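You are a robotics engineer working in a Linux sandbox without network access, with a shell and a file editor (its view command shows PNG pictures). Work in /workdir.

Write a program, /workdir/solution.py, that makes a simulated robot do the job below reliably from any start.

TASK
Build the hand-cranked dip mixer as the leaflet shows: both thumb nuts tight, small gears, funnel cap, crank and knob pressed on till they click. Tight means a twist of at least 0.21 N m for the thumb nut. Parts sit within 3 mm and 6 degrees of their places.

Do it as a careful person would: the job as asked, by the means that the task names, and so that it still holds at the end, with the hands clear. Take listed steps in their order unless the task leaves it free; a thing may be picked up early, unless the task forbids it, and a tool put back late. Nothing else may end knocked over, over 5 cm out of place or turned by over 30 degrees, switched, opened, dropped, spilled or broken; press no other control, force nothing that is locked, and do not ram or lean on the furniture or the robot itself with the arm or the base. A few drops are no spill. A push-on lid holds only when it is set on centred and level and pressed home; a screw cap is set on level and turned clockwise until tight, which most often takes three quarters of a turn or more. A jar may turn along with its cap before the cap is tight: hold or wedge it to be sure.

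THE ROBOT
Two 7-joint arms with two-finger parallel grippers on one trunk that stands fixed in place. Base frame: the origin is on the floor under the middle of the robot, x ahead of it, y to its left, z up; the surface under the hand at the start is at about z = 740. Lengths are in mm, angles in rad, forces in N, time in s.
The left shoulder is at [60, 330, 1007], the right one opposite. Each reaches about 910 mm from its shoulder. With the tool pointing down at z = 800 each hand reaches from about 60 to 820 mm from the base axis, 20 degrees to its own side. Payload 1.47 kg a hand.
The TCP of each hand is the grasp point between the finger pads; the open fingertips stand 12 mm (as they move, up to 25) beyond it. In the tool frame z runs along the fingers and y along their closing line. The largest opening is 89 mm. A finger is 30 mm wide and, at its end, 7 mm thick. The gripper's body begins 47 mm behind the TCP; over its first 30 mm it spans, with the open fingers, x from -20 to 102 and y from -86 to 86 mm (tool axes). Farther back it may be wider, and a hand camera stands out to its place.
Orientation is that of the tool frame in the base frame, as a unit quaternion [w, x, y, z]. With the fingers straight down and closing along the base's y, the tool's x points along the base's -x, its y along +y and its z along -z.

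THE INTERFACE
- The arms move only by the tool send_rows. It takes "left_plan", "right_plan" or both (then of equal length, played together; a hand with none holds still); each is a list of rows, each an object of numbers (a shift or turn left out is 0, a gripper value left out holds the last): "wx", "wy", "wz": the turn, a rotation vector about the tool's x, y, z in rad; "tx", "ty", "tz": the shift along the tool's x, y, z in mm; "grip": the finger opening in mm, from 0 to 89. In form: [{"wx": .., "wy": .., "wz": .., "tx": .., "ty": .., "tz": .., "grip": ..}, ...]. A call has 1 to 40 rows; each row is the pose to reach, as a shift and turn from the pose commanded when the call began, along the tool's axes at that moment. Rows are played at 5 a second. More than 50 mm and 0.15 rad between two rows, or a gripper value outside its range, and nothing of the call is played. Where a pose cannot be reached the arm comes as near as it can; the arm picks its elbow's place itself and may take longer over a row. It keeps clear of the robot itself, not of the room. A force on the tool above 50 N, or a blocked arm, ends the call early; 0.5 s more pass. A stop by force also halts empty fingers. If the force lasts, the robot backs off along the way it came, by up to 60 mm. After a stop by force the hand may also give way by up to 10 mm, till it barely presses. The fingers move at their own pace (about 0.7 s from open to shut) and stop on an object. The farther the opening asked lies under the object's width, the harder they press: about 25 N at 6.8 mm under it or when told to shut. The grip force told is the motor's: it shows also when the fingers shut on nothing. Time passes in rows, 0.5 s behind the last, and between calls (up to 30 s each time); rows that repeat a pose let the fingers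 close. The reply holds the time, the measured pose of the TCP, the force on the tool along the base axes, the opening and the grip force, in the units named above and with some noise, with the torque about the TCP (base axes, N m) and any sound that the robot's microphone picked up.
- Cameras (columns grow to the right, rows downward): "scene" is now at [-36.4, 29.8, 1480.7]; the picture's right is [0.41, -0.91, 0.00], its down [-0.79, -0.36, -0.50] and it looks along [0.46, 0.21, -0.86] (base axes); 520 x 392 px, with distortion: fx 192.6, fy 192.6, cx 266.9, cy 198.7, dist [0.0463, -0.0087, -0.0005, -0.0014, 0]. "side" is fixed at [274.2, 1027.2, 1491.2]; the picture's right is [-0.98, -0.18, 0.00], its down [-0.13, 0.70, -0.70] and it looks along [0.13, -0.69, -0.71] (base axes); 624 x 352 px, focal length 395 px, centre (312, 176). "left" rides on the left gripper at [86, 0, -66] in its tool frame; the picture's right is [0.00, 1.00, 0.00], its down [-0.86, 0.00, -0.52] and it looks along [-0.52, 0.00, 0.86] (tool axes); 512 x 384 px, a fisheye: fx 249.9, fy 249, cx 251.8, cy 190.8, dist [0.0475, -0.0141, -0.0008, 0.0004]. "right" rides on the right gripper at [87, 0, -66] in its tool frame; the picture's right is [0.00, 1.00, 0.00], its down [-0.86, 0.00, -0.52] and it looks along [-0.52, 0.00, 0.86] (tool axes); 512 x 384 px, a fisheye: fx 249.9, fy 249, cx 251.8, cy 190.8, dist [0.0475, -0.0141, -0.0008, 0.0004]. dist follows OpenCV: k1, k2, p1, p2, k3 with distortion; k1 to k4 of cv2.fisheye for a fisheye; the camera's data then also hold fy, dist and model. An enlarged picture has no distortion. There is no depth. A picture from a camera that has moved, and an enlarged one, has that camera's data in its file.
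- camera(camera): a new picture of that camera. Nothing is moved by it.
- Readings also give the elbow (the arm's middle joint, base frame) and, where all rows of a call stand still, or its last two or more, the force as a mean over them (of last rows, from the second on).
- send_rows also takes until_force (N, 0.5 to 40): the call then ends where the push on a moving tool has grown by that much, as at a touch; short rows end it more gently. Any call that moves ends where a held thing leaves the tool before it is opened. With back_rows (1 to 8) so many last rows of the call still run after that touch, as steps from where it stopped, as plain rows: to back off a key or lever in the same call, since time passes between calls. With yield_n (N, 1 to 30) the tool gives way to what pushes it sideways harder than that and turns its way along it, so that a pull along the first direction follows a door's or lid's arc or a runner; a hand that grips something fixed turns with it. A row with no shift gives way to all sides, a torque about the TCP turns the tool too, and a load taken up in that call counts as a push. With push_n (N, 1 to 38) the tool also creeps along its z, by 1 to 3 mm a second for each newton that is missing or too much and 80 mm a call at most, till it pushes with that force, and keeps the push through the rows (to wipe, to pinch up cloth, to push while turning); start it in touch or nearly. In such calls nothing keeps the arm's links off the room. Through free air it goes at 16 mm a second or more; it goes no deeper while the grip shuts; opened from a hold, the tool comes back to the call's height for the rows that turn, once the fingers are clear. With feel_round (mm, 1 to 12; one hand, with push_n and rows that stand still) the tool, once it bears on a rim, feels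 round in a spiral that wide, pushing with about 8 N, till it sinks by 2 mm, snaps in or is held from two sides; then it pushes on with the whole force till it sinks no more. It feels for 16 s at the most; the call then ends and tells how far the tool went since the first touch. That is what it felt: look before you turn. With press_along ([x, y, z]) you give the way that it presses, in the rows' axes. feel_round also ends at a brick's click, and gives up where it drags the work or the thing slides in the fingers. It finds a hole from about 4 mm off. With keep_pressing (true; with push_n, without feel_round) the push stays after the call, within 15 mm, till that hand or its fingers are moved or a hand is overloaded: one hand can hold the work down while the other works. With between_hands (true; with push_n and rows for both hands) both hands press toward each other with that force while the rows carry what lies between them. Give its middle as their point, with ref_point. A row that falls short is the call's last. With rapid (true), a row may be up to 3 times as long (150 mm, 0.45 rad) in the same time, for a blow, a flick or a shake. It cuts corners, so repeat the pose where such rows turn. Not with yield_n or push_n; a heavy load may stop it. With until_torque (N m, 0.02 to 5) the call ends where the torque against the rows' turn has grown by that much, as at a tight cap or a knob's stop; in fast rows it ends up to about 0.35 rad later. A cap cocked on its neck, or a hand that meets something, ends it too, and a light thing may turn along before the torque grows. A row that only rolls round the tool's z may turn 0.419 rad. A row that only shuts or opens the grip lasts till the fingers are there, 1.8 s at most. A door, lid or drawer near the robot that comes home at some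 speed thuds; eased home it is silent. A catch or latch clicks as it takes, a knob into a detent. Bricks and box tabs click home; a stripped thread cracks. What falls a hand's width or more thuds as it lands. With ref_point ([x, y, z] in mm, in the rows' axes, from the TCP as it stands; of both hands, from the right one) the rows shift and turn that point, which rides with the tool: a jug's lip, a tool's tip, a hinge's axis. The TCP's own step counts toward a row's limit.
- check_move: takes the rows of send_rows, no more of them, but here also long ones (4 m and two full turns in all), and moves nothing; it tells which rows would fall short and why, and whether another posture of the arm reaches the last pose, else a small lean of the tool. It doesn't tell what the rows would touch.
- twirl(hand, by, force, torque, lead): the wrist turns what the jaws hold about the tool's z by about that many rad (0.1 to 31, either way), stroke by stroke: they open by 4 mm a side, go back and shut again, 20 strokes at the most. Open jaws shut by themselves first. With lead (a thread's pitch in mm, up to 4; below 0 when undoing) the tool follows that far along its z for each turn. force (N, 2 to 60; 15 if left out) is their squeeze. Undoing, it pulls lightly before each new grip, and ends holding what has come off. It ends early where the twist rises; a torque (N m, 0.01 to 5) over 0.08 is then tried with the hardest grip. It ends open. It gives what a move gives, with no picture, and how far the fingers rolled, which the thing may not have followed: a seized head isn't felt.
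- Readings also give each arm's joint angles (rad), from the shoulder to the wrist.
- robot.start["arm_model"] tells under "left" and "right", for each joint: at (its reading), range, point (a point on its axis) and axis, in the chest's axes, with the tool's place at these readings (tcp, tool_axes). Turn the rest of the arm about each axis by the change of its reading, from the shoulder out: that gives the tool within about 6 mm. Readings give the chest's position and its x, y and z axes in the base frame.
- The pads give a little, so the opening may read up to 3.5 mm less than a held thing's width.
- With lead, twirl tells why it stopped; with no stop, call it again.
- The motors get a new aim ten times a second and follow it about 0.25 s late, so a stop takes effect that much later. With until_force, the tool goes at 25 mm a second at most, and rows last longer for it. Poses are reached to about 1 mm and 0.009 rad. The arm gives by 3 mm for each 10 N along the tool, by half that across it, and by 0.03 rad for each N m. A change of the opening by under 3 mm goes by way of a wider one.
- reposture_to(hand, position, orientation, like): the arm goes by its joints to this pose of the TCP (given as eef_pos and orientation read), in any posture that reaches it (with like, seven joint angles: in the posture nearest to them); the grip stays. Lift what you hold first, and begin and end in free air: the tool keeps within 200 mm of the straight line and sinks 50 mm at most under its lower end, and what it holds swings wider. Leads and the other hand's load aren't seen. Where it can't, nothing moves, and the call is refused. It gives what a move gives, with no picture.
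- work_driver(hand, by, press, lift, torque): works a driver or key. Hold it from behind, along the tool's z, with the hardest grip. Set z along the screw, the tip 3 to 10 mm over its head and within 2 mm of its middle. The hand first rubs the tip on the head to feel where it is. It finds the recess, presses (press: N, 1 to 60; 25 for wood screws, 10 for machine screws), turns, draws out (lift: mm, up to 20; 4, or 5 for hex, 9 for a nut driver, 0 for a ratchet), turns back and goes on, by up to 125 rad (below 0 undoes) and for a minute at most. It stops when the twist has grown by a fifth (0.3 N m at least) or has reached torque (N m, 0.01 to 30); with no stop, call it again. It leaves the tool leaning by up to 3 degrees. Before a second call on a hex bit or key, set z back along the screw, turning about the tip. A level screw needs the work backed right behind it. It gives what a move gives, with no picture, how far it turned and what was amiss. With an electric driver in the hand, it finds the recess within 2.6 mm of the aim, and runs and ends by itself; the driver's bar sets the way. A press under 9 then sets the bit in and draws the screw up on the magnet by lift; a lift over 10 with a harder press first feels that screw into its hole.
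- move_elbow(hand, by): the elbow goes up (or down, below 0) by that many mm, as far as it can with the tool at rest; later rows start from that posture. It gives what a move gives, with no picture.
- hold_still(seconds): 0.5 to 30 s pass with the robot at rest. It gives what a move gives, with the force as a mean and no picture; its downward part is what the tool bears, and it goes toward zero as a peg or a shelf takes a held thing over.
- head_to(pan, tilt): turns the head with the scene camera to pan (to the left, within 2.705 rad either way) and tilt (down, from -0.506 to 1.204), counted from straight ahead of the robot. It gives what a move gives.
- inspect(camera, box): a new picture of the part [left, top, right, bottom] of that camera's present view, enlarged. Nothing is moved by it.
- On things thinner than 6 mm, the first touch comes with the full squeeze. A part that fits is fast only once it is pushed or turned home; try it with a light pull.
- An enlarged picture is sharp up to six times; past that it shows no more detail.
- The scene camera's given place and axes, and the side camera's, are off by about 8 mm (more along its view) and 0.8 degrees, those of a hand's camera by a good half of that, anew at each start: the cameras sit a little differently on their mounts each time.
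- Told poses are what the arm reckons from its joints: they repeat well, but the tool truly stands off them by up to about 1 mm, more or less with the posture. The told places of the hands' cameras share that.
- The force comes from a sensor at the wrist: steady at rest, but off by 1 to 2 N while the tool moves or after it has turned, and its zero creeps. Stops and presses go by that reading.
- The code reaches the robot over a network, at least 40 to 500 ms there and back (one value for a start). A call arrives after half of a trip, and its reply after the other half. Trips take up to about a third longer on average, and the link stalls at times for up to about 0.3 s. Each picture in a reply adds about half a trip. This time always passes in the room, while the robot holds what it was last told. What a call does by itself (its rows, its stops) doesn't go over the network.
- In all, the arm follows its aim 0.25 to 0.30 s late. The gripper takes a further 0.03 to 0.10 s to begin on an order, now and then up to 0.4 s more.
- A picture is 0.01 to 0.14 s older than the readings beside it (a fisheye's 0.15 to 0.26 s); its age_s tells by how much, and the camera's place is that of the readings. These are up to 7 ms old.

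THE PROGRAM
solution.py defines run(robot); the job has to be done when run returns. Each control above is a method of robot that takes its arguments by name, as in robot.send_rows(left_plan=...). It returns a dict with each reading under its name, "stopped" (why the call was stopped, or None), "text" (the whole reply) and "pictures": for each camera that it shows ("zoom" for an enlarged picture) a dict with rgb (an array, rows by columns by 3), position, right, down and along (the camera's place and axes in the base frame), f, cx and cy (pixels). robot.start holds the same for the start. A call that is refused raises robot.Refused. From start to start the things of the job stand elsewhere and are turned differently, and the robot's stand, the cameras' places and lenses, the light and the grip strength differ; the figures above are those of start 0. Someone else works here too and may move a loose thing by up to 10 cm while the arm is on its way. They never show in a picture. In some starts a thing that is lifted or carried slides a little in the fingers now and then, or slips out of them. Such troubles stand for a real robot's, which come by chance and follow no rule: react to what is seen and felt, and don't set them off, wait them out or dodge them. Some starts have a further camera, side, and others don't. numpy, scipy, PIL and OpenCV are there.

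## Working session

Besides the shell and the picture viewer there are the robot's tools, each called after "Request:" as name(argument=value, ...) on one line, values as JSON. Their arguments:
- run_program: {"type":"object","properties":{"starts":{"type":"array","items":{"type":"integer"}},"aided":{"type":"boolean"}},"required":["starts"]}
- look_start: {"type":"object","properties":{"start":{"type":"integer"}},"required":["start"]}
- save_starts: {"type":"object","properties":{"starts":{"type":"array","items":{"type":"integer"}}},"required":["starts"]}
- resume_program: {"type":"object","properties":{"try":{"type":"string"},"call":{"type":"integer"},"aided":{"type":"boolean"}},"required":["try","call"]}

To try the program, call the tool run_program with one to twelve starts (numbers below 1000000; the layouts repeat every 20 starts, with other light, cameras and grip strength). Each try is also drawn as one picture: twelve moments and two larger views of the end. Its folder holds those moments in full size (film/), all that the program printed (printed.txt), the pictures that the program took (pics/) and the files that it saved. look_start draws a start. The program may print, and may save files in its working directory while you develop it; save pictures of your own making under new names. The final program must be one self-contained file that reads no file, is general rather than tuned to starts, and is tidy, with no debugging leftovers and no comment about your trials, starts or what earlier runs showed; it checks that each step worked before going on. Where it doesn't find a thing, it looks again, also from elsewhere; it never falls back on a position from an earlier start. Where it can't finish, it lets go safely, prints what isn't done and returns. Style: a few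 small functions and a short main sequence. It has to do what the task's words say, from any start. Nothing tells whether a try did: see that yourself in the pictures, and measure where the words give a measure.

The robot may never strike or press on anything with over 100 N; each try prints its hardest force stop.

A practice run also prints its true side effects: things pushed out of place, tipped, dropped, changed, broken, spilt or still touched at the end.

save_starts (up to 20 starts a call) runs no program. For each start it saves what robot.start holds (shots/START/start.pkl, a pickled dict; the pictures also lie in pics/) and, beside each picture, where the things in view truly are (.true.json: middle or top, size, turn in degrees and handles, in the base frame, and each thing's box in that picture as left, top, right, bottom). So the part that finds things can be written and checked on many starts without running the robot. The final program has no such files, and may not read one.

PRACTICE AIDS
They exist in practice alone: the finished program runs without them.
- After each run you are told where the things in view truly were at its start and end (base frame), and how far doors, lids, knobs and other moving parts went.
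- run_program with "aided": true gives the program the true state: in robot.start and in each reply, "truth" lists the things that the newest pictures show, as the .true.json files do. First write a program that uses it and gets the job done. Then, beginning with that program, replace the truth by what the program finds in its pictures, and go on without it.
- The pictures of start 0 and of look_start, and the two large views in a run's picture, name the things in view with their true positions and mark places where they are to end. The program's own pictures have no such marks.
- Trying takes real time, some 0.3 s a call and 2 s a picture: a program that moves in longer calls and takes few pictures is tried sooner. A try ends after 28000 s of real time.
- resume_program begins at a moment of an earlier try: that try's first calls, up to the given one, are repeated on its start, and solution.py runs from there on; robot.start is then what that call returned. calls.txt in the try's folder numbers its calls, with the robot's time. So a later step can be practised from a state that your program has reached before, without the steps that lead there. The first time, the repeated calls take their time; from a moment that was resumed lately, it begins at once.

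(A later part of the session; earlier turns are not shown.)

```bash
cd /workdir; cat src/a_geom.py src/b_shape.py src/c_parts.py
```

```text
import collections
import functools
import itertools

import cv2
import numpy as np
from scipy import ndimage
from scipy.spatial import Delaunay, cKDTree
from scipy.spatial.transform import Rotation

# ---------------------------------------------------------------- poses (4 x 4, mm and rad)

X, Y, Z = np.eye(3)
TABLE = 740.0
CHANCE = np.random.default_rng(0)


def pose(shift=(0, 0, 0), turn=(0, 0, 0)):
    T = np.eye(4)
    T[:3, :3] = cv2.Rodrigues(np.array(turn, float))[0]
    T[:3, 3] = shift
    return T


DOWN = pose(turn=np.pi * Y)
inv = np.linalg.inv


def unit(v):
    return v / (np.linalg.norm(v, axis=-1, keepdims=True) + 1e-12)


def circle(count):
    return np.arange(count) * 2 * np.pi / count


def apply(T, points):
    return points @ T[:3, :3].T + T[:3, 3]


def turn_of(T):
    return Rotation.from_matrix(T[:3, :3]).as_rotvec()


def yaw_of(T):
    return np.arctan2(T[1, 0], T[0, 0])


def angle(a, b):
    return np.arccos(np.clip(unit(a) @ unit(b), -1, 1))


def raised(T, dz):
    return pose(dz * Z) @ T


def turned(T, turn, point):
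    """T turned about a point, both given in the base frame."""
    return pose(point, turn) @ pose(-np.asarray(point)) @ T


def gap(A, B):
    """Distance and angle between two poses."""
    return np.linalg.norm(A[:3, 3] - B[:3, 3]), np.linalg.norm(turn_of(inv(A) @ B))


# ---------------------------------------------------------------- shapes of the parts

def lathe(*profile, at=(0, 0)):
    """A turned solid; the profile lists radius, height, radius, height, ... from the bottom up."""
    return 'lathe', np.array(at, float), np.reshape(profile, (-1, 2)).astype(float)


def prism(outline, bottom, top):
    return 'prism', np.array(outline, float), (bottom, top)


def wire(*points):
    return 'wire', np.array(points, float), None


def oblong(half_x, half_y, corner=0.0, at=(0, 0)):
    arc = np.linspace(0, np.pi / 2, 7 if corner else 1)
    return np.vstack([np.c_[np.cos(arc + k * np.pi / 2), np.sin(arc + k * np.pi / 2)] * corner
                      + np.multiply(signs, (half_x - corner, half_y - corner))
                      for k, signs in enumerate(((1, 1), (-1, 1), (-1, -1), (1, -1)))]) + at


def lobed(radius, depth, count):
    turn = circle(8 * count)
    return np.c_[np.cos(turn), np.sin(turn)] * (radius + depth * np.cos(count * turn))[:, None]


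def along(path, spacing):
    """Evenly spread points on a polyline, with their tangents."""
    steps = np.diff(path, axis=0)
    ends = np.r_[0, np.cumsum(np.linalg.norm(steps, axis=1))]
    count = max(1, int(ends[-1] / spacing))
    s = (np.arange(count) + 0.5) * ends[-1] / count
    i = np.searchsorted(ends, s) - 1
    return np.hstack([path[i] + unit(steps[i]) * (s - ends[i])[:, None], unit(steps[i])])


class Shape:
    """Solids less bores. Smooth solids show only their contours, and bulk only hides and takes up room."""
    CELL = 0.5

    def __init__(self, solids, bores=(), smooth=(), bulk=(), lobes=0):
        self.solids = (*solids, *smooth)
        self.round = lobes > 0 or all(kind == 'lathe' and not plan.any() for kind, plan, _ in solids)
        self.turns = circle(lobes or 24) if self.round else [0]
        corners = np.vstack([path for piece in (*self.solids, *bulk) for path in self.rims(piece, -1)])
        self.low, self.high = corners.min(0), corners.max(0)
        self.centre, self.radius = (self.low + self.high) / 2, np.linalg.norm(self.high - self.low) / 2
        self.spacing = self.radius ** 0.5 / 3.5
        self.edges = np.vstack([along(path, self.spacing) for piece in (*solids, *bores) for path in self.rims(piece, 0.3)])
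        self.origin = self.low - 2
        grid = self.fill((*self.solids, *bulk), bores)
        core = ndimage.binary_erosion(grid)
        self.size, self.core = np.array(core.shape), np.packbits(core, bitorder='little')
        skin = np.argwhere(grid ^ core)
        skin = skin[CHANCE.permutation(len(skin))]
        blocks = skin // (4 if self.radius < 60 else 8) @ [10 ** 6, 10 ** 3, 1]
        self.skin = skin[np.unique(blocks, return_index=True)[1]] * self.CELL + self.origin
        self.tree, self.sparse = cKDTree(self.skin), self.skin[CHANCE.permutation(len(self.skin))[:600]]

    @staticmethod
    def rims(piece, least_bend):
        kind, plan, heights = piece
        if kind == 'wire':
            return [plan]
        if kind == 'prism':
            return [np.c_[np.vstack([plan, plan[:1]]), np.full(len(plan) + 1, z)] for z in heights]
        turn, bends = np.linspace(0, 2 * np.pi, 145), np.diff(np.arctan2(*np.diff(heights, axis=0).T))
        return [np.c_[plan + r * np.c_[np.cos(turn), np.sin(turn)], np.full(145, z)]
                for (r, z), bend in zip(heights, [1, *np.abs(bends), 1]) if bend > least_bend]

    def fill(self, solids, bores):
        nx, ny, nz = np.ceil((self.high + 2 - self.origin) / self.CELL).astype(int)
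        layers = np.zeros((nz, ny, nx), np.uint8)
        cells = lambda xy: np.round((xy - self.origin[:2]) / self.CELL * 16).astype(np.int32)
        for layer, z in zip(layers, self.origin[2] + self.CELL * np.arange(nz)):
            for value, pieces in ((1, solids), (0, bores)):
                for kind, plan, heights in pieces:
                    if kind == 'prism' and heights[0] <= z <= heights[1]:
                        cv2.fillPoly(layer, [cells(plan)], value, shift=4)
                    elif kind == 'lathe' and heights[0, 1] <= z <= heights[-1, 1]:
                        r = np.interp(z, heights[:, 1], heights[:, 0]) / self.CELL + 0.5 - value
                        cv2.circle(layer, cells(plan).tolist(), int(16 * r), value, -1, shift=4)
        return layers.view(bool).T

    def contains(self, points):
        bits = np.ravel_multi_index(np.rint((points - self.origin) / self.CELL).astype(int).T, self.size, mode='clip').T
        return self.core[bits >> 3] >> (bits & 7) & 1 > 0

    def hides(self, points, eye):
        """Which of the points this shape hides from the eye, all in its own frame."""
        rays = unit(eye - points)
        with np.errstate(divide='ignore', invalid='ignore'):
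            bounds = np.sort([(self.low - points) / rays, (self.high - points) / rays], axis=0)
        near, far = np.maximum(bounds[0].max(1), 0.5), bounds[1].min(1)
        hidden = far > near
        if hidden.any():
            reach = np.linspace(near[hidden], far[hidden], 64).T
            hidden[hidden] = self.contains(points[hidden, None] + rays[hidden, None] * reach[..., None]).any(1)
        return hidden

    def outline(self, eye):
        """Points and tangents of the edges and of the round walls' contours that the eye sees."""
        lines = [self.edges]
        for _, axis, profile in (piece for piece in self.solids if piece[0] == 'lathe'):
            dx, dy = eye[:2] - axis
            for (r0, z0), (r1, z1) in zip(profile, profile[1:]):
                lean = (r0 + (r1 - r0) * (eye[2] - z0) / max(z1 - z0, 1e-6)) / (np.hypot(dx, dy) + 1e-6)
                for side in (-1, 1) if z1 - z0 > 2 and abs(lean) < 1 else ():
                    turn = np.arctan2(dy, dx) + side * np.arccos(lean)
                    out = np.array([np.cos(turn), np.sin(turn)])
                    lines.append(along(np.array([[*axis + r0 * out, z0], [*axis + r1 * out, z1]]), self.spacing))
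        lines = np.vstack(lines)
        return lines[~self.hides(lines[:, :3], eye)]


def holes(thickness, *places):
    return [lathe(r, 0, r, thickness, at=(x, y)) for r, x, y in places]


POSTS, WHISKS, AXLE, SPOUT = ((-72, 0), (72, 0)), ((-17.5, -10), (17.5, -10)), (0, 30.7), (0, -36)

SHAPES = dict(
    base=Shape([prism(oblong(95, 62, 22), 4, 11), lathe(38.5, 15, 38.5, 20),
                *(lathe(9, 15, 9, 96, 3.9, 96, 3.9, 144.5, 2.9, 146, at=post) for post in POSTS)],
               bulk=[prism(oblong(92, 59, 20), 0, 15)]),
    ring=Shape([lathe(47.8, 0, 47.8, 14)], [lathe(40.6, 0, 40.6, 11.5, 42.2, 14)]),
    bowl=Shape([lathe(37.8, 0, 39.3, 14, 49.2, 50, 51, 70.5)], [lathe(35.4, 5, 46.5, 50, 48.5, 70.5)]),
    deck=Shape([prism(oblong(90, 58, at=(0, 4)), 0, 7), lathe(6, 7, 6, 42, 4, 44, at=AXLE)],
               holes(7, *((4.7, *post) for post in POSTS), *((13, *whisk) for whisk in WHISKS), (7.5, *SPOUT))),
    whisk=Shape([lathe(2.3, 46, 2.3, 64, 11.5, 64, 11.5, 71.5, 15.8, 71.5, 15.8, 74.5, 5.9, 74.5, 5.9, 89, 4.4, 91)],
                smooth=[lathe(3, 0, 10.2, 9.5, 10.2, 30, 2.3, 46)]),
    small_gear=Shape([lathe(10.1, 0, 10.1, 17.7, 9.3, 19)], [lathe(6, 0, 6, 16)],
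                     bulk=[lathe(16, 0, 16, 8, 10, 11)]),
    washer=Shape([lathe(14.8, 0, 14.8, 5.2)], [lathe(6.4, 0, 6.4, 4.2, 7.2, 5.2)]),
    drive_gear=Shape([lathe(26.5, 0, 26.5, 9, 11, 9, 11, 39.7, 9.4, 41.8, 7, 41.8, 7, 53.3, 5.2, 56)],
                     [lathe(6.3, 0, 6.3, 35)], bulk=[lathe(32.5, 0, 32.5, 7, 26, 8.5)]),
    sleeve=Shape([lathe(9.8, 0, 9.8, 24)], [lathe(5.4, 0, 4.5, 1.3, 4.5, 22.7, 5.4, 24)]),
    cover=Shape([prism(oblong(90, 56, at=(0, 4)), 0, 4), prism(oblong(5.7, 10, 2, at=(0, 1.3)), 4, 21)],
                holes(4, *((4.8, *post) for post in POSTS), (12, *AXLE), (7.3, *SPOUT))),
    nut=Shape([prism(lobed(14.25, 0.55, 12), 4.5, 17)], [lathe(4.15, 0, 4.15, 17)], bulk=[lathe(9, 0, 9, 5)], lobes=12),
    funnel=Shape([lathe(6, 0, 6, 37, 10, 37, 10, 41, 20.7, 52, 20.7, 60.2, 19.7, 61.5)], [lathe(4, 41, 17.1, 52, 17.1, 61.5)]),
    cap=Shape([lathe(24.6, 0, 24.6, 10.5, 23.6, 12)], [lathe(21, 0, 21, 9)]),
    crank=Shape([lathe(13, 0, 13, 18, 11.8, 19.3), lathe(9, 11.5, 9, 19.3, 5, 19.3, 5, 34.5, 3.4, 37, at=(55, 0)),
                 prism(oblong(19, 7.6, at=(31, 0)), 12, 18.6)], [lathe(7, 0, 7, 14)]),
    knob=Shape([lathe(11.2, 0, 11.2, 19, 12.3, 24.5, 11.3, 29.7, 8, 32.5)], [lathe(5, 0, 5, 18)]),
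    rack=Shape([prism(oblong(110.5, 24), 70, 78)], holes(78, (13.2, -75, 0), (13.2, 0, 0), (13.2, 75, 0)),
               bulk=[prism(oblong(110.5, 24), 0, 70), prism(oblong(113, 34), 0, 7)]),
    board=Shape([prism(oblong(139.5, 86, 12), 9, 10), prism(oblong(6, 15, at=(31, 54)), 10, 22)],
                bulk=[prism(oblong(139.5, 86, 12), 0, 10), lathe(9, 10, 9, 19, 5, 19, 5, 30, at=(-108, 54))]),
    rails=Shape([*(prism(oblong(6.5, 140, at=(x, 0)), 0, 14) for x in (-54, 54)),
                 *(prism(oblong(48, 8, at=(0, y)), 0, 8) for y in (-119.5, 119.5))]),
    tray=Shape([prism(oblong(113, 78, 14), 11, 13)], bulk=[prism(oblong(113, 78, 14), 0, 13), prism(oblong(100, 62), 0, 26)]),
    ice_pack=Shape([prism(oblong(26, 9, 2), 1, 63)]),
    leaflet=Shape([wire((-210, 130, 3), (-210, 0, 3), (210, 0, 3), (210, 130, 3)), wire((-200, 93, 3), (200, 93, 3))],
                  bulk=[prism(oblong(220, 150, at=(0, 148)), 0, 2)]))

# The leaflet's steps: the part, its place on the base, the part it goes onto, and how far it slides on.
Step = collections.namedtuple('Step', 'kind place mate entry')
STEPS = [Step('ring', (0, 0, 15), 'base', 5), Step('bowl', (0, 0, 20), 'ring', 9), Step('deck', (0, 0, 96), 'base', 50),
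         *(Step('whisk', (*at, 31.5), 'deck', 72) for at in WHISKS),
         *(Step('small_gear', (*at, 106), 'whisk', 17) for at in WHISKS),
         Step('washer', (*AXLE, 103), 'deck', 37), Step('drive_gear', (*AXLE, 108), 'deck', 32),
         *(Step('sleeve', (*at, 103), 'base', 43) for at in POSTS), Step('cover', (0, 0, 127), 'base', 37),
         *(Step('nut', (*at, 131), 'base', 15) for at in POSTS), Step('funnel', (*SPOUT, 94), 'deck', 37),
         Step('cap', (*SPOUT, 147), 'funnel', 9), Step('crank', (*AXLE, 150), 'drive_gear', 14),
         Step('knob', (55, AXLE[1], 169.3), 'crank', 18)]
CLICKING = ('small_gear', 'cap', 'crank', 'knob')
REVERSIBLE = ('ring', 'washer', 'sleeve')

# Where the pads may hold a part: from which height to which, its width there, the place, the closing lines' turns.
Hold = collections.namedtuple('Hold', 'low high width at spins lean', defaults=((0, 0), (0,), 0))
HOLDS = dict(ring=[Hold(6.5, 14, 10, (0, 43), (0, np.pi))], bowl=[Hold(52, 70, 6.4, (0, 44.5), (0, np.pi), -0.19)],
             deck=[Hold(11, 42, 12, AXLE, (0, np.pi, 0.5, -0.5, np.pi + 0.5, np.pi - 0.5))],
             whisk=[Hold(76.5, 89, 11.8)], small_gear=[Hold(8, 18.5, 20.2)], washer=[Hold(-0.5, 5.6, 29.6)],
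             drive_gear=[Hold(14, 40, 22)], sleeve=[Hold(4, 24, 19.6)], nut=[Hold(5, 17, 29, (0, 0), (np.pi / 12,))],
             cover=[Hold(6.5, 21, 11.4, (0, -1), (np.pi / 2, -np.pi / 2))], funnel=[Hold(50, 61, 41.4)],
             cap=[Hold(2.5, 11, 49.2)], knob=[Hold(6, 28, 24)],
             crank=[Hold(4, 18, 26, (0, 0), (0, np.pi)), Hold(9, 19, 77, (25.5, 0), (np.pi / 2, -np.pi / 2))])
```

```bash
cd /workdir; cat src/d_view.py src/e_map.py src/f_arm.py
```

```text
# ---------------------------------------------------------------- pictures, and fitting shapes to them

EDGE_ERROR = 0.06


def unhidden(points, eye, blockers):
    seen = np.ones(len(points), bool)
    for shape, T in blockers:
        seen[seen] = ~shape.hides(apply(inv(T), points[seen]), apply(inv(T), eye))
    return seen


class View:
    """An enlarged picture of a hand's camera; riders on the hand and other blockers are (shape, pose) pairs."""

    def __init__(self, picture, eye, mount, riders):
        axes = np.transpose([picture[name] for name in ('right', 'down', 'along')])
        self.told = pose(eye, Rotation.from_matrix(axes).as_rotvec())
        self.f, self.middle = picture['f'], np.array([picture['cx'], picture['cy']])
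        self.rgb, self.mount, self.riders, self.blockers, self.noise = picture['rgb'], mount, riders, [], {}

    @property
    def T(self):
        return self.told @ self.mount

    def pixels(self, points):
        local = apply(inv(self.T), points)
        return (self.f * local[..., :2] / np.maximum(local[..., 2:], 1) + self.middle).astype(np.float32)

    def shows(self, points):
        pixels = self.pixels(points)
        seen = ((pixels > 4) & (pixels < np.array(self.rgb.shape[1::-1]) - 4)).all(-1)
        seen[seen] = unhidden(points[seen], self.T[:3, 3], self.riders + self.blockers)
        return seen

    def slopes(self, pixels, across, blur):
        """How steeply the colour changes across the given directions, more than along them."""
        def gradients(image):
            smooth = cv2.GaussianBlur(image.astype(np.float32), None, 0.8 * scale)
            return [cv2.Sobel(smooth, -1, 1 - k, k, scale=scale / 8) for k in (0, 1)]

        scale = 2 ** (max(0, round(2 * np.log2(blur / 0.8))) / 2)
        if scale not in self.noise:
            self.noise[scale] = 0.7 + 2 * np.median(np.linalg.norm(gradients(self.rgb)[0][::7, ::7], axis=2))
        low = np.maximum(pixels.min((0, 1)) - 4 * scale, 0).astype(int)
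        high = (pixels.max((0, 1)) + 4 * scale).astype(int)
        gx, gy = (cv2.remap(g, np.float32(pixels - low), None, cv2.INTER_LINEAR)
                  for g in gradients(self.rgb[low[1]:high[1], low[0]:high[0]]))
        u, v = across.T[:, :, None, None]
        excess = np.linalg.norm(gx * u + gy * v, axis=2) - np.linalg.norm(gx * v - gy * u, axis=2)
        return np.maximum(excess, 0) / self.noise[scale]


def edge_profiles(view, shape, T, reach):
    """The visible edge points, their normals, and how edge-like the picture is along these (0 to 1)."""
    eye = view.T[:3, 3]
    lines = shape.outline(apply(inv(T), eye))
    lines = lines[view.shows(apply(T, lines[:, :3]))]
    if len(lines) < 10:
        return None
    points = apply(T, lines[:, :3])
    normals = unit(np.cross(lines[:, 3:] @ T[:3, :3].T, points - eye))
    pixel = np.mean(np.linalg.norm(points - eye, axis=1)) / view.f
    step = max(reach / 16, 0.7 * pixel)
    pixels = view.pixels(points[:, None] + normals[:, None] * np.arange(-20, 21)[:, None] * step)
    slopes = ndimage.white_tophat(view.slopes(pixels, unit(pixels[:, -1] - pixels[:, 0]), step / pixel), (1, 11))
    profiles = slopes / np.hypot(ndimage.maximum_filter1d(slopes, 7), 1.5)
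    profiles[:, [0, -1]] = 0
    return points, normals / step, profiles


def sampled(profiles, steps):
    """Each profile's values at its row of steps from the middle."""
    whole, part = np.divmod(np.clip(steps + 20, 0, 39.99).astype(np.float32), 1)
    whole = np.arange(len(profiles))[:, None] * 41 + whole.astype(int)
    return profiles.take(whole) * (1 - part) + profiles.take(whole + 1) * part


def best_change(profiles, effects, spread, so_far):
    """The change that puts most edge points on edges: a random search that narrows down, then least squares.

    effects tells how many profile steps each point moves for each number of the change."""
    some = CHANCE.permutation(len(profiles))[:30 * len(spread) + 150]
    changes, prior = np.zeros((len(spread), 1)), np.diag(spread ** -2.0)
    for size in 6 * 0.68 ** np.arange(8):
        root = np.linalg.cholesky(inv(effects[some].T @ effects[some] / len(some) / size ** 2 + prior))
        parents = changes[:, CHANCE.integers(changes.shape[1], size=160)]
        changes = np.c_[changes, parents + root @ CHANCE.normal(size=parents.shape) * CHANCE.uniform(0.1, 0.8, 160)]
        match = sampled(profiles[some], effects[some] @ changes).mean(0)
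        changes = changes[:, np.argsort(0.015 * np.log1p(((so_far + changes.T) / spread) ** 2).sum(1) - match)[:12]]
    change, near = changes[:, 0], np.arange(-3, 3.1, 0.5)
    for _ in range(6):
        weights = sampled(profiles, (effects @ change)[:, None] + near) ** 4 * np.exp(-near ** 2 / 4) + 1e-9
        weights /= weights.sum() * np.mean(np.sum(effects[:, :3] ** 2, axis=1)) * EDGE_ERROR ** 2
        change = change + np.linalg.solve(effects.T * weights.sum(1) @ effects + prior,
                                          1.5 * effects.T @ (weights @ near) - prior @ (so_far + change))
    return change, sampled(profiles, (effects @ change)[:, None]).mean()


def fit(shape, T, views, spread, reaches, frame=None):
    """The pose near T that suits the views best, and the share of the shape's edges found there.

    spread: how far it may shift along and turn about the axes of frame (six numbers). With six more
    for the camera's mount, the mount that the views share is corrected in place."""
    frame = pose(apply(T, shape.centre)) if frame is None else frame
    spread, total, match, start = np.array(spread, float), np.zeros(len(spread)), 0.0, T
    for reach in reaches:
        profiles, effects = [], []
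        for view in views:
            if found := edge_profiles(view, shape, T, reach):
                points, normals, profile = found
                effect = [sign * np.c_[normals @ F[:3, :3], np.cross(points - F[:3, 3], normals) @ F[:3, :3]]
                          for sign, F in ((1, pose(frame[:3, :3] @ total[:3]) @ frame), (-1, view.T))]
                profiles.append(profile)
                effects.append(np.hstack(effect)[:, :len(spread)])
        if not profiles:
            return T, 0.0
        change, match = best_change(np.vstack(profiles), np.vstack(effects), spread, total)
        total += change
        T = frame @ pose(total[:3], total[3:6]) @ inv(frame) @ start
        if len(spread) > 6:
            views[0].mount[:] = views[0].mount @ pose(change[6:9], change[9:])
    return T, match


# ---------------------------------------------------------------- the table seen from above

# Brightness, red less green and green less blue, relative to the table: middle and tolerance of each.
COLOURS = dict(red=((0.8, 1.05, 0.05), (0.5, 0.3, 0.15)), orange=((1.0, 0.6, 0.37), (0.5, 0.13, 0.2)),
               green=((1.05, -0.27, 0.07), (0.45, 0.11, 0.12)), black=((0.4, 0.0, -0.1), (0.25, 0.12, 0.2)),
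               pale=((1.8, 0.0, -0.05), (0.5, 0.08, 0.1)), metal=((1.5, 0.0, -0.08), (0.7, 0.08, 0.1)),
               wood=((1.15, 0.3, 0.2), (0.5, 0.12, 0.12)), glass=((0.85, -0.05, -0.08), (0.2, 0.05, 0.05)),
               slate=((1.0, -0.15, -0.15), (0.5, 0.08, 0.1)), blue=((1.1, -0.35, -0.5), (0.5, 0.15, 0.15)))


def table_colour(views):
    pixels = np.vstack([view.rgb[::8, ::8].reshape(-1, 3) for view in views]).astype(float)
    return np.median(pixels[(np.ptp(pixels, axis=1) < 0.33 * pixels.max(1)) & (pixels.max(1) > 60)], axis=0)


class Map:
    """Edges and colours on which several views agree, in level layers of a grid over the table."""
    CELL, RISE = 2.0, 2.5

    def __init__(self, views, low, high):
        self.views, self.low, self.layers = views, np.array(low, float), {}
        self.size = (np.subtract(high, low) / self.CELL).astype(int)
        self.flat = [self.flatten(view, table_colour([v for v in views if v.mount is view.mount])) for view in views]

    def flatten(self, view, grey):
        """The view as if taken straight down, a pixel to the millimetre on the table: edges and colours, as bytes."""
        T = view.T
        corner = np.array([[u, v, 1] for u in (0, 512) for v in (0, 512)]) - [*view.middle, 0]
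        rays = (corner / [view.f, view.f, 1]) @ T[:3, :3].T
        height = T[2, 3] - TABLE
        spots = np.clip(rays[:, :2] / np.maximum(-rays[:, 2:], 0.1), -1.2, 1.2) * height
        start, size = spots.min(0), np.ptp(spots, axis=0).astype(int)
        x, y = np.meshgrid(*map(np.arange, size), indexing='ij')
        pixels = view.pixels(np.dstack([x, y, 0 * x]) + [*(start + T[:2, 3]), TABLE])
        rgb = cv2.remap(view.rgb / grey, pixels, None, cv2.INTER_LINEAR, borderMode=cv2.BORDER_REPLICATE).astype(np.float32)
        valid = ((pixels > 2) & (pixels < 509)).all(2)
        smooth = cv2.GaussianBlur(np.sqrt(rgb + 0.1), None, 0.9)
        slope = cv2.Sobel(smooth, -1, 0, 1) + 1j * cv2.Sobel(smooth, -1, 1, 0)
        power = np.sum(np.abs(slope) ** 2, axis=2)
        sharp = cv2.morphologyEx(np.sqrt(power), cv2.MORPH_TOPHAT, np.ones((5, 5))) ** 2
        edges = np.sum(slope ** 2, axis=2) / (power + 1e-9) * 3 * sharp / (sharp + cv2.dilate(sharp, np.ones((3, 3))) + 0.016)
        bright = rgb.mean(2) + 1e-3
        colour = np.dstack([bright, -np.diff(rgb, axis=2) / bright[..., None]])
        pack = lambda *parts: np.uint8(np.clip(100.5 + 50 * cv2.blur(np.dstack([*parts, valid]) * valid[..., None], (2, 2)), 0, 255))
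        return T[:3, 3], start - 0.5, pack(edges.real, edges.imag), pack(colour)

    def ignore(self, shape, T):
        """Rubs out the edges of a thing that is known, or all of it if it is patterned."""
        for eye, start, edges, _ in self.flat:
            if np.linalg.norm(apply(T, shape.centre)[:2] - eye[:2]) < 330 + shape.radius:
                patterned = shape in (SHAPES['leaflet'], SHAPES['tray'])
                points = apply(T, shape.skin if patterned else shape.outline(apply(inv(T), eye))[:, :3]) - eye
                for row, column in (points[:, :2] * (TABLE - eye[2]) / points[:, 2:] - start).astype(int).tolist():
                    edges[max(row - 2, 0):max(row + 4, 0), max(column - 2, 0):max(column + 4, 0), :2] = 100
        self.layers = {key: layer for key, layer in self.layers.items() if key[1] in COLOURS}

    def blend(self, level, which):
        """The mean of the views' edges (which = 0) or colours (1) in one layer."""
        total = np.full((*self.size, 3 + which), -100 * len(self.flat), np.int16)
        for eye, start, *images in self.flat:
            scale = (eye[2] - TABLE) / (eye[2] - TABLE - level * self.RISE)
            first = (self.low - eye[:2]) * scale - start
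            warp = np.array([[self.CELL * scale, 0, first[1]], [0, self.CELL * scale, first[0]]])
            total += cv2.warpAffine(images[which], warp, self.size[::-1], flags=cv2.INTER_LINEAR | cv2.WARP_INVERSE_MAP,
                                    borderValue=(100,) * 4)
        return total[..., :-1] / np.maximum(total[..., -1:], 75 - 50 * which, dtype=np.float32)

    def layer(self, level, channel):
        """One layer, flattened: an edge direction (0 to 3) or the likeness to a named colour."""
        if (level, channel) not in self.layers:
            values = self.blend(level, channel in COLOURS)
            if channel in COLOURS:
                middle, width = np.float32(COLOURS[channel])
                new = {channel: np.clip(2 - np.abs((values - middle) / width).max(2), 0, 1)}
            else:
                new = {k: values @ np.float32([np.cos(k * np.pi / 4), np.sin(k * np.pi / 4)]) for k in range(4)}
            self.layers.update({(level, key): np.int8(60 * image).ravel() for key, image in new.items()})
        return self.layers[level, channel]

    def mean_of(self, points, channels):
        """For every cell: the mean of the layers' values at these points, were the cell their origin."""
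        total = np.zeros(self.size.prod(), np.int16)
        cells = np.rint((points - TABLE * Z) / [self.CELL, self.CELL, self.RISE]).astype(int)
        for (i, j, level), channel in zip(cells.tolist(), channels):
            shift, crosswise = i * self.size[1] + j, channel in range(4, 8)
            values = self.layer(level, channel - 4 if crosswise else channel)[max(shift, 0):len(total) + min(shift, 0)]
            part = total[max(-shift, 0):][:len(values)]
            (np.subtract if crosswise else np.add)(part, values, out=part)
        return total.reshape(self.size) / np.float32(60 * len(points))

    def candidates(self, shape, colour, tilts, yaws, heights):
        """The poses in which the shape, resting at one of the heights, suits the map best, and their scores."""
        best, poses = np.zeros(self.size, np.float32), []
        which = np.zeros(self.size, int)
        lit = ndimage.uniform_filter(np.float32(self.blend(0, 1)[..., 0] > 0.6), 40) > 0.35
        for tilt in tilts:
            R = pose(turn=tilt) @ pose(-shape.centre)
            lines, faces = top_view(shape, R)
            lift = TABLE - apply(R, shape.skin)[:, 2].min()
            for yaw, height in itertools.product(yaws if np.any(tilt) or not shape.round else [0], heights):
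                T = pose((lift + height) * Z, yaw * Z) @ R
                tangents = lines[:, 3:] @ T[:3, :3].T
                directions = np.rint(np.arctan2(tangents[:, 1], tangents[:, 0]) * 8 / np.pi + 4).astype(int) % 8
                edges = [np.maximum(self.mean_of(apply(T, lines[half, :3]), directions[half].tolist()), 0)
                         for half in np.split(np.arange(len(lines)), 2)]
                score = np.sqrt(edges[0] * edges[1]) * (0.05 + self.mean_of(apply(T, faces), [colour] * len(faces))) * lit
                which[score > best] = len(poses)
                best = np.maximum(best, score)
                poses.append(T)
        peaks = np.argwhere((best == ndimage.maximum_filter(best, 7)) & (best > 0.04))
        peaks = sorted(map(tuple, peaks), key=lambda cell: -best[cell])[:80]
        return [(pose([*(self.low + self.CELL * np.array(cell)), 0]) @ poses[which[cell]], best[cell]) for cell in peaks]


def top_view(shape, R):
    """Edge points, lengthwise ones first, and face points of a shape, turned by R, that show from all round above."""
    eyes = apply(inv(R), np.array([[0, 0, 900], [300, 0, 900], [-300, 0, 900], [0, 300, 900], [0, -300, 900]]))
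    lines = shape.outline(eyes[0])
    lines = lines[np.abs(lines[:, 3:] @ R[2, :3]) < 0.9]
    lines = lines[sum(shape.hides(lines[:, :3] + 3 * R[2, :3], eye) for eye in eyes) < 1]
    heights = shape.skin @ R[2, :3]
    faces = shape.skin[heights < heights.min() + 110]
    faces = faces[sum(shape.hides(faces, eye) for eye in eyes) < 1]
    pick = lambda rows, count: rows[np.linspace(0, len(rows) - 1, count).astype(int)]
    lengthwise = np.abs(lines[:, 3:] @ R[0, :3]) - np.abs(lines[:, 3:] @ R[1, :3])
    middle = np.clip(0, *np.percentile(lengthwise, [10, 90]))
    return np.vstack([pick(lines[lengthwise >= middle], 28), pick(lines[lengthwise <= middle], 28)]), pick(faces, 18)


# ---------------------------------------------------------------- the arms

CAMERA, SIGHT = np.array([86.4, 0, -66.9]), np.array([-0.518, 0, 0.856])


class Trouble(Exception):
    """A step did not go as planned, and has to be begun again."""


def tip_of(width):
    """How far the fingertips stand beyond the TCP."""
    return np.sqrt(55 ** 2 - (width / 2 - 9) ** 2) - 30


def hand_boxes(width, spare=0):
    """Boxes round one half of the hand as its finger opens by spare: finger, backing, knuckles, body, camera, plug, wrist."""
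    inner, outer, tip = width / 2, width / 2 + spare, tip_of(width)
    return np.array([[(-15, inner, tip - 42), (15, outer + 7, tip)], [(-8, inner, tip - 62), (8, outer + 14, tip - 10)],
                     [(-13, inner + 3, tip - 75), (13, outer + 27, tip - 42)], [(-13, 0, -110), (13, outer + 48, tip - 62)],
                     [(-30, 0, -160), (38, 54, -47)], [(0, 0, -125), (110, 16, -62)], [(-57, 0, -160), (0, 30, -80)],
                     [(-52, 0, -300), (52, 52, -160)]])


def hand_distance(T, boxes, points):
    """How far the hand at T keeps from the points, up to 30 mm."""
    local = (points - T[:3, 3]) @ T[:3, :3]
    local[:, 1] = np.abs(local[:, 1])
    local = local[(local[:, 2] < 55) & (local[:, 1] < boxes[3, 1, 1] + 30) & (np.abs(local[:, 0] - 26) < 114)]
    outside = np.maximum(boxes[:, None, 0] - local, local - boxes[:, None, 1])
    return np.sqrt(np.min(np.sum(np.maximum(outside, 0) ** 2, axis=2), initial=900))


FINGER = Shape([prism(oblong(17, 4.5, at=(0, 3.5)), -45, 1.2), prism(oblong(9, 7, at=(0, 8)), -45, -8.5),
                prism(oblong(15, 14, at=(0, 14)), -80, -40)])


class Arm:
    """mount corrects the camera's pose. load is the thing in the hand; held is its pose there, gripped its width,
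    and match how well it suited the last picture."""

    def __init__(self, robot, side):
        self.robot, self.side, self.mount = robot, side, np.eye(4)
        self.load, self.held, self.gripped, self.match, self.heard = None, None, 0, 0, ''
        model, chest = robot.start['arm_model'][side], np.transpose(robot.start['chest axes'])
        self.points = np.array(model['point']) @ chest.T + robot.start['chest position']
        self.axes = unit(np.array(model['axis']) @ chest.T)
        self.rest, self.limits = np.array(model['at']), np.array(model['range'])
        self.read(robot.start)
        self.rest_tool = self.tool

    def read(self, reply):
        value = lambda name: np.array(reply[f'{self.side}_{name}'], float)
        self.tool = pose(value('eef_pos'), Rotation.from_quat(np.roll(value('orientation'), -1)).as_rotvec())
        self.joints, self.width, self.force = value('joint angles'), float(value('width')), value('contact_force')
        self.squeezing = value('grasp_force') > 3 or self.width < 3
        self.heard += str(reply.get('heard', ''))
        if self.load:
            self.load.T = self.tool @ self.held
        return reply

    def do(self, control, **arguments):
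        try:
            reply = self.read(getattr(self.robot, control)(**arguments))
        except self.robot.Refused as refusal:
            raise Trouble(f'refused: {refusal}') from None
        if self.load and self.width < 0.5 * self.gripped:
            lost, self.load = self.load, None
            raise Trouble(f'the {lost.kind} has slipped out of the fingers')
        return reply

    def chain(self, joints):
        """The tool's pose at these joint angles, and a point on each joint's axis with that axis."""
        T, points, axes = np.eye(4), [], []
        for point, axis, by in zip(self.points, self.axes, joints - self.rest):
            points.append(apply(T, point))
            axes.append(T[:3, :3] @ axis)
            step = pose(turn=axis * by)
            step[:3, 3] = point - step[:3, :3] @ point
            T = T @ step
        return T @ self.rest_tool, np.array(points), np.array(axes)

    def solve(self, goal):
        """Joint angles for the goal with the elbow up, off the other shoulder and with room to move on, or None."""
        wrist = goal[:3, 3] - 247 * goal[:3, 2] - self.points[0]
        hand = apply(goal, np.array([[45, 0, -90], [0, 0, -247]])) - self.points[0] * [1, -1, 1]
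        if np.linalg.norm(wrist) > 760 or np.hypot(hand[:, 0], hand[:, 1]).min() < 230:
            return None
        joints = np.array([np.arctan2(wrist[1], wrist[0]) * self.axes[0][2], 0, 0, 1.9, 0, 1.3, 0])
        T, _, axes = self.chain(joints)
        joints[6] = turn_of(goal @ inv(T)) @ axes[6]
        for _ in range(20):
            T, points, axes = self.chain(joints)
            error = np.r_[(goal[:3, 3] - T[:3, 3]) / 300, turn_of(goal @ inv(T))]
            if np.abs(error).max() < 2e-3:
                joints[6] = (joints[6] + np.pi) % (2 * np.pi) - np.pi
                room = np.minimum(joints - self.limits[:, 0], self.limits[:, 1] - joints)
                roomy = (room > [0.2, 0.1, 0, 0.08, 0.2, 0.15, 0.25]).all() and joints[3] > 0.7 and joints[5] > 0.3
                return joints if roomy else None
            J = np.hstack([np.cross(axes, T[:3, 3] - points) / 300, axes]).T * [1, 1, 0, 1, 1, 1, 1]
            step = J.T @ np.linalg.solve(J @ J.T + 1e-3 * np.eye(6), error)
            joints += step * min(1, 0.5 / np.abs(step).max())
        return None

    def nearest(self, goals):
        """Of the goals that can be reached, the one that takes the least joint motion."""
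        options = [(np.linalg.norm(joints - self.joints), goal) for goal in goals if (joints := self.solve(goal)) is not None]
        return min(options, key=lambda option: option[0], default=(0, None))[1]

    def jump(self, goal, joints):
        """Goes to the goal by the joints."""
        orientation = np.roll(Rotation.from_matrix(goal[:3, :3]).as_quat(), 1)
        return self.do('reposture_to', hand=self.side, position=goal[:3, 3].tolist(),
                       orientation=orientation.tolist(), like=joints.tolist())

    def move(self, goal, step=30, wait=0, **options):
        """Goes straight to the goal, by step mm a row, and stays there for wait more rows."""
        change = inv(self.tool) @ goal
        change = np.r_[change[:3, 3], turn_of(change)]
        count = min(40 - wait, 1 + int(max(np.linalg.norm(change[:3]) / step, np.linalg.norm(change[3:]) / 0.12)))
        rows = [dict(zip(('tx', 'ty', 'tz', 'wx', 'wy', 'wz'), (change * min(1, (k + 1) / count)).tolist()))
                for k in range(count + wait)]
        return self.do('send_rows', **{self.side + '_plan': rows}, **options)

    def grip(self, width):
        return self.do('send_rows', **{self.side + '_plan': [{'grip': float(np.clip(width, 0, 89))}] * 2})

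    def riders(self, tool, loaded=True):
        """The fingers and the opaque load as (shape, pose) pairs, were the hand at this pose."""
        finger = pose([0, self.width / 2, tip_of(self.width)])
        load = [(self.load.shape, tool @ self.held)] if loaded and self.load and self.load.kind != 'cover' else []
        return [(FINGER, tool @ pose(turn=turn * Z) @ finger) for turn in (0, np.pi)] + load

    def look(self, point, radius, loaded=True):
        """An enlarged picture of what lies within radius of the point."""
        self.do('hold_still', seconds=0.5)
        ray = apply(inv(self.tool), point) - CAMERA
        aside, ahead = np.array([Y, np.cross(SIGHT, Y)]) @ ray, SIGHT @ ray
        half = np.clip(270 * np.arctan2(radius, np.linalg.norm(ray)), 40, 165)
        middle = np.array([252, 191]) + unit(aside) * 252 * np.arctan2(np.linalg.norm(aside), ahead)
        middle = np.clip(middle, half, np.array([512, 384]) - half)
        box = np.r_[middle - half, middle + half].astype(int).tolist()
        picture = self.robot.inspect(camera=self.side, box=box)['pictures']['zoom']
        return View(picture, apply(self.tool, CAMERA), self.mount, self.riders(self.tool, loaded))
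```

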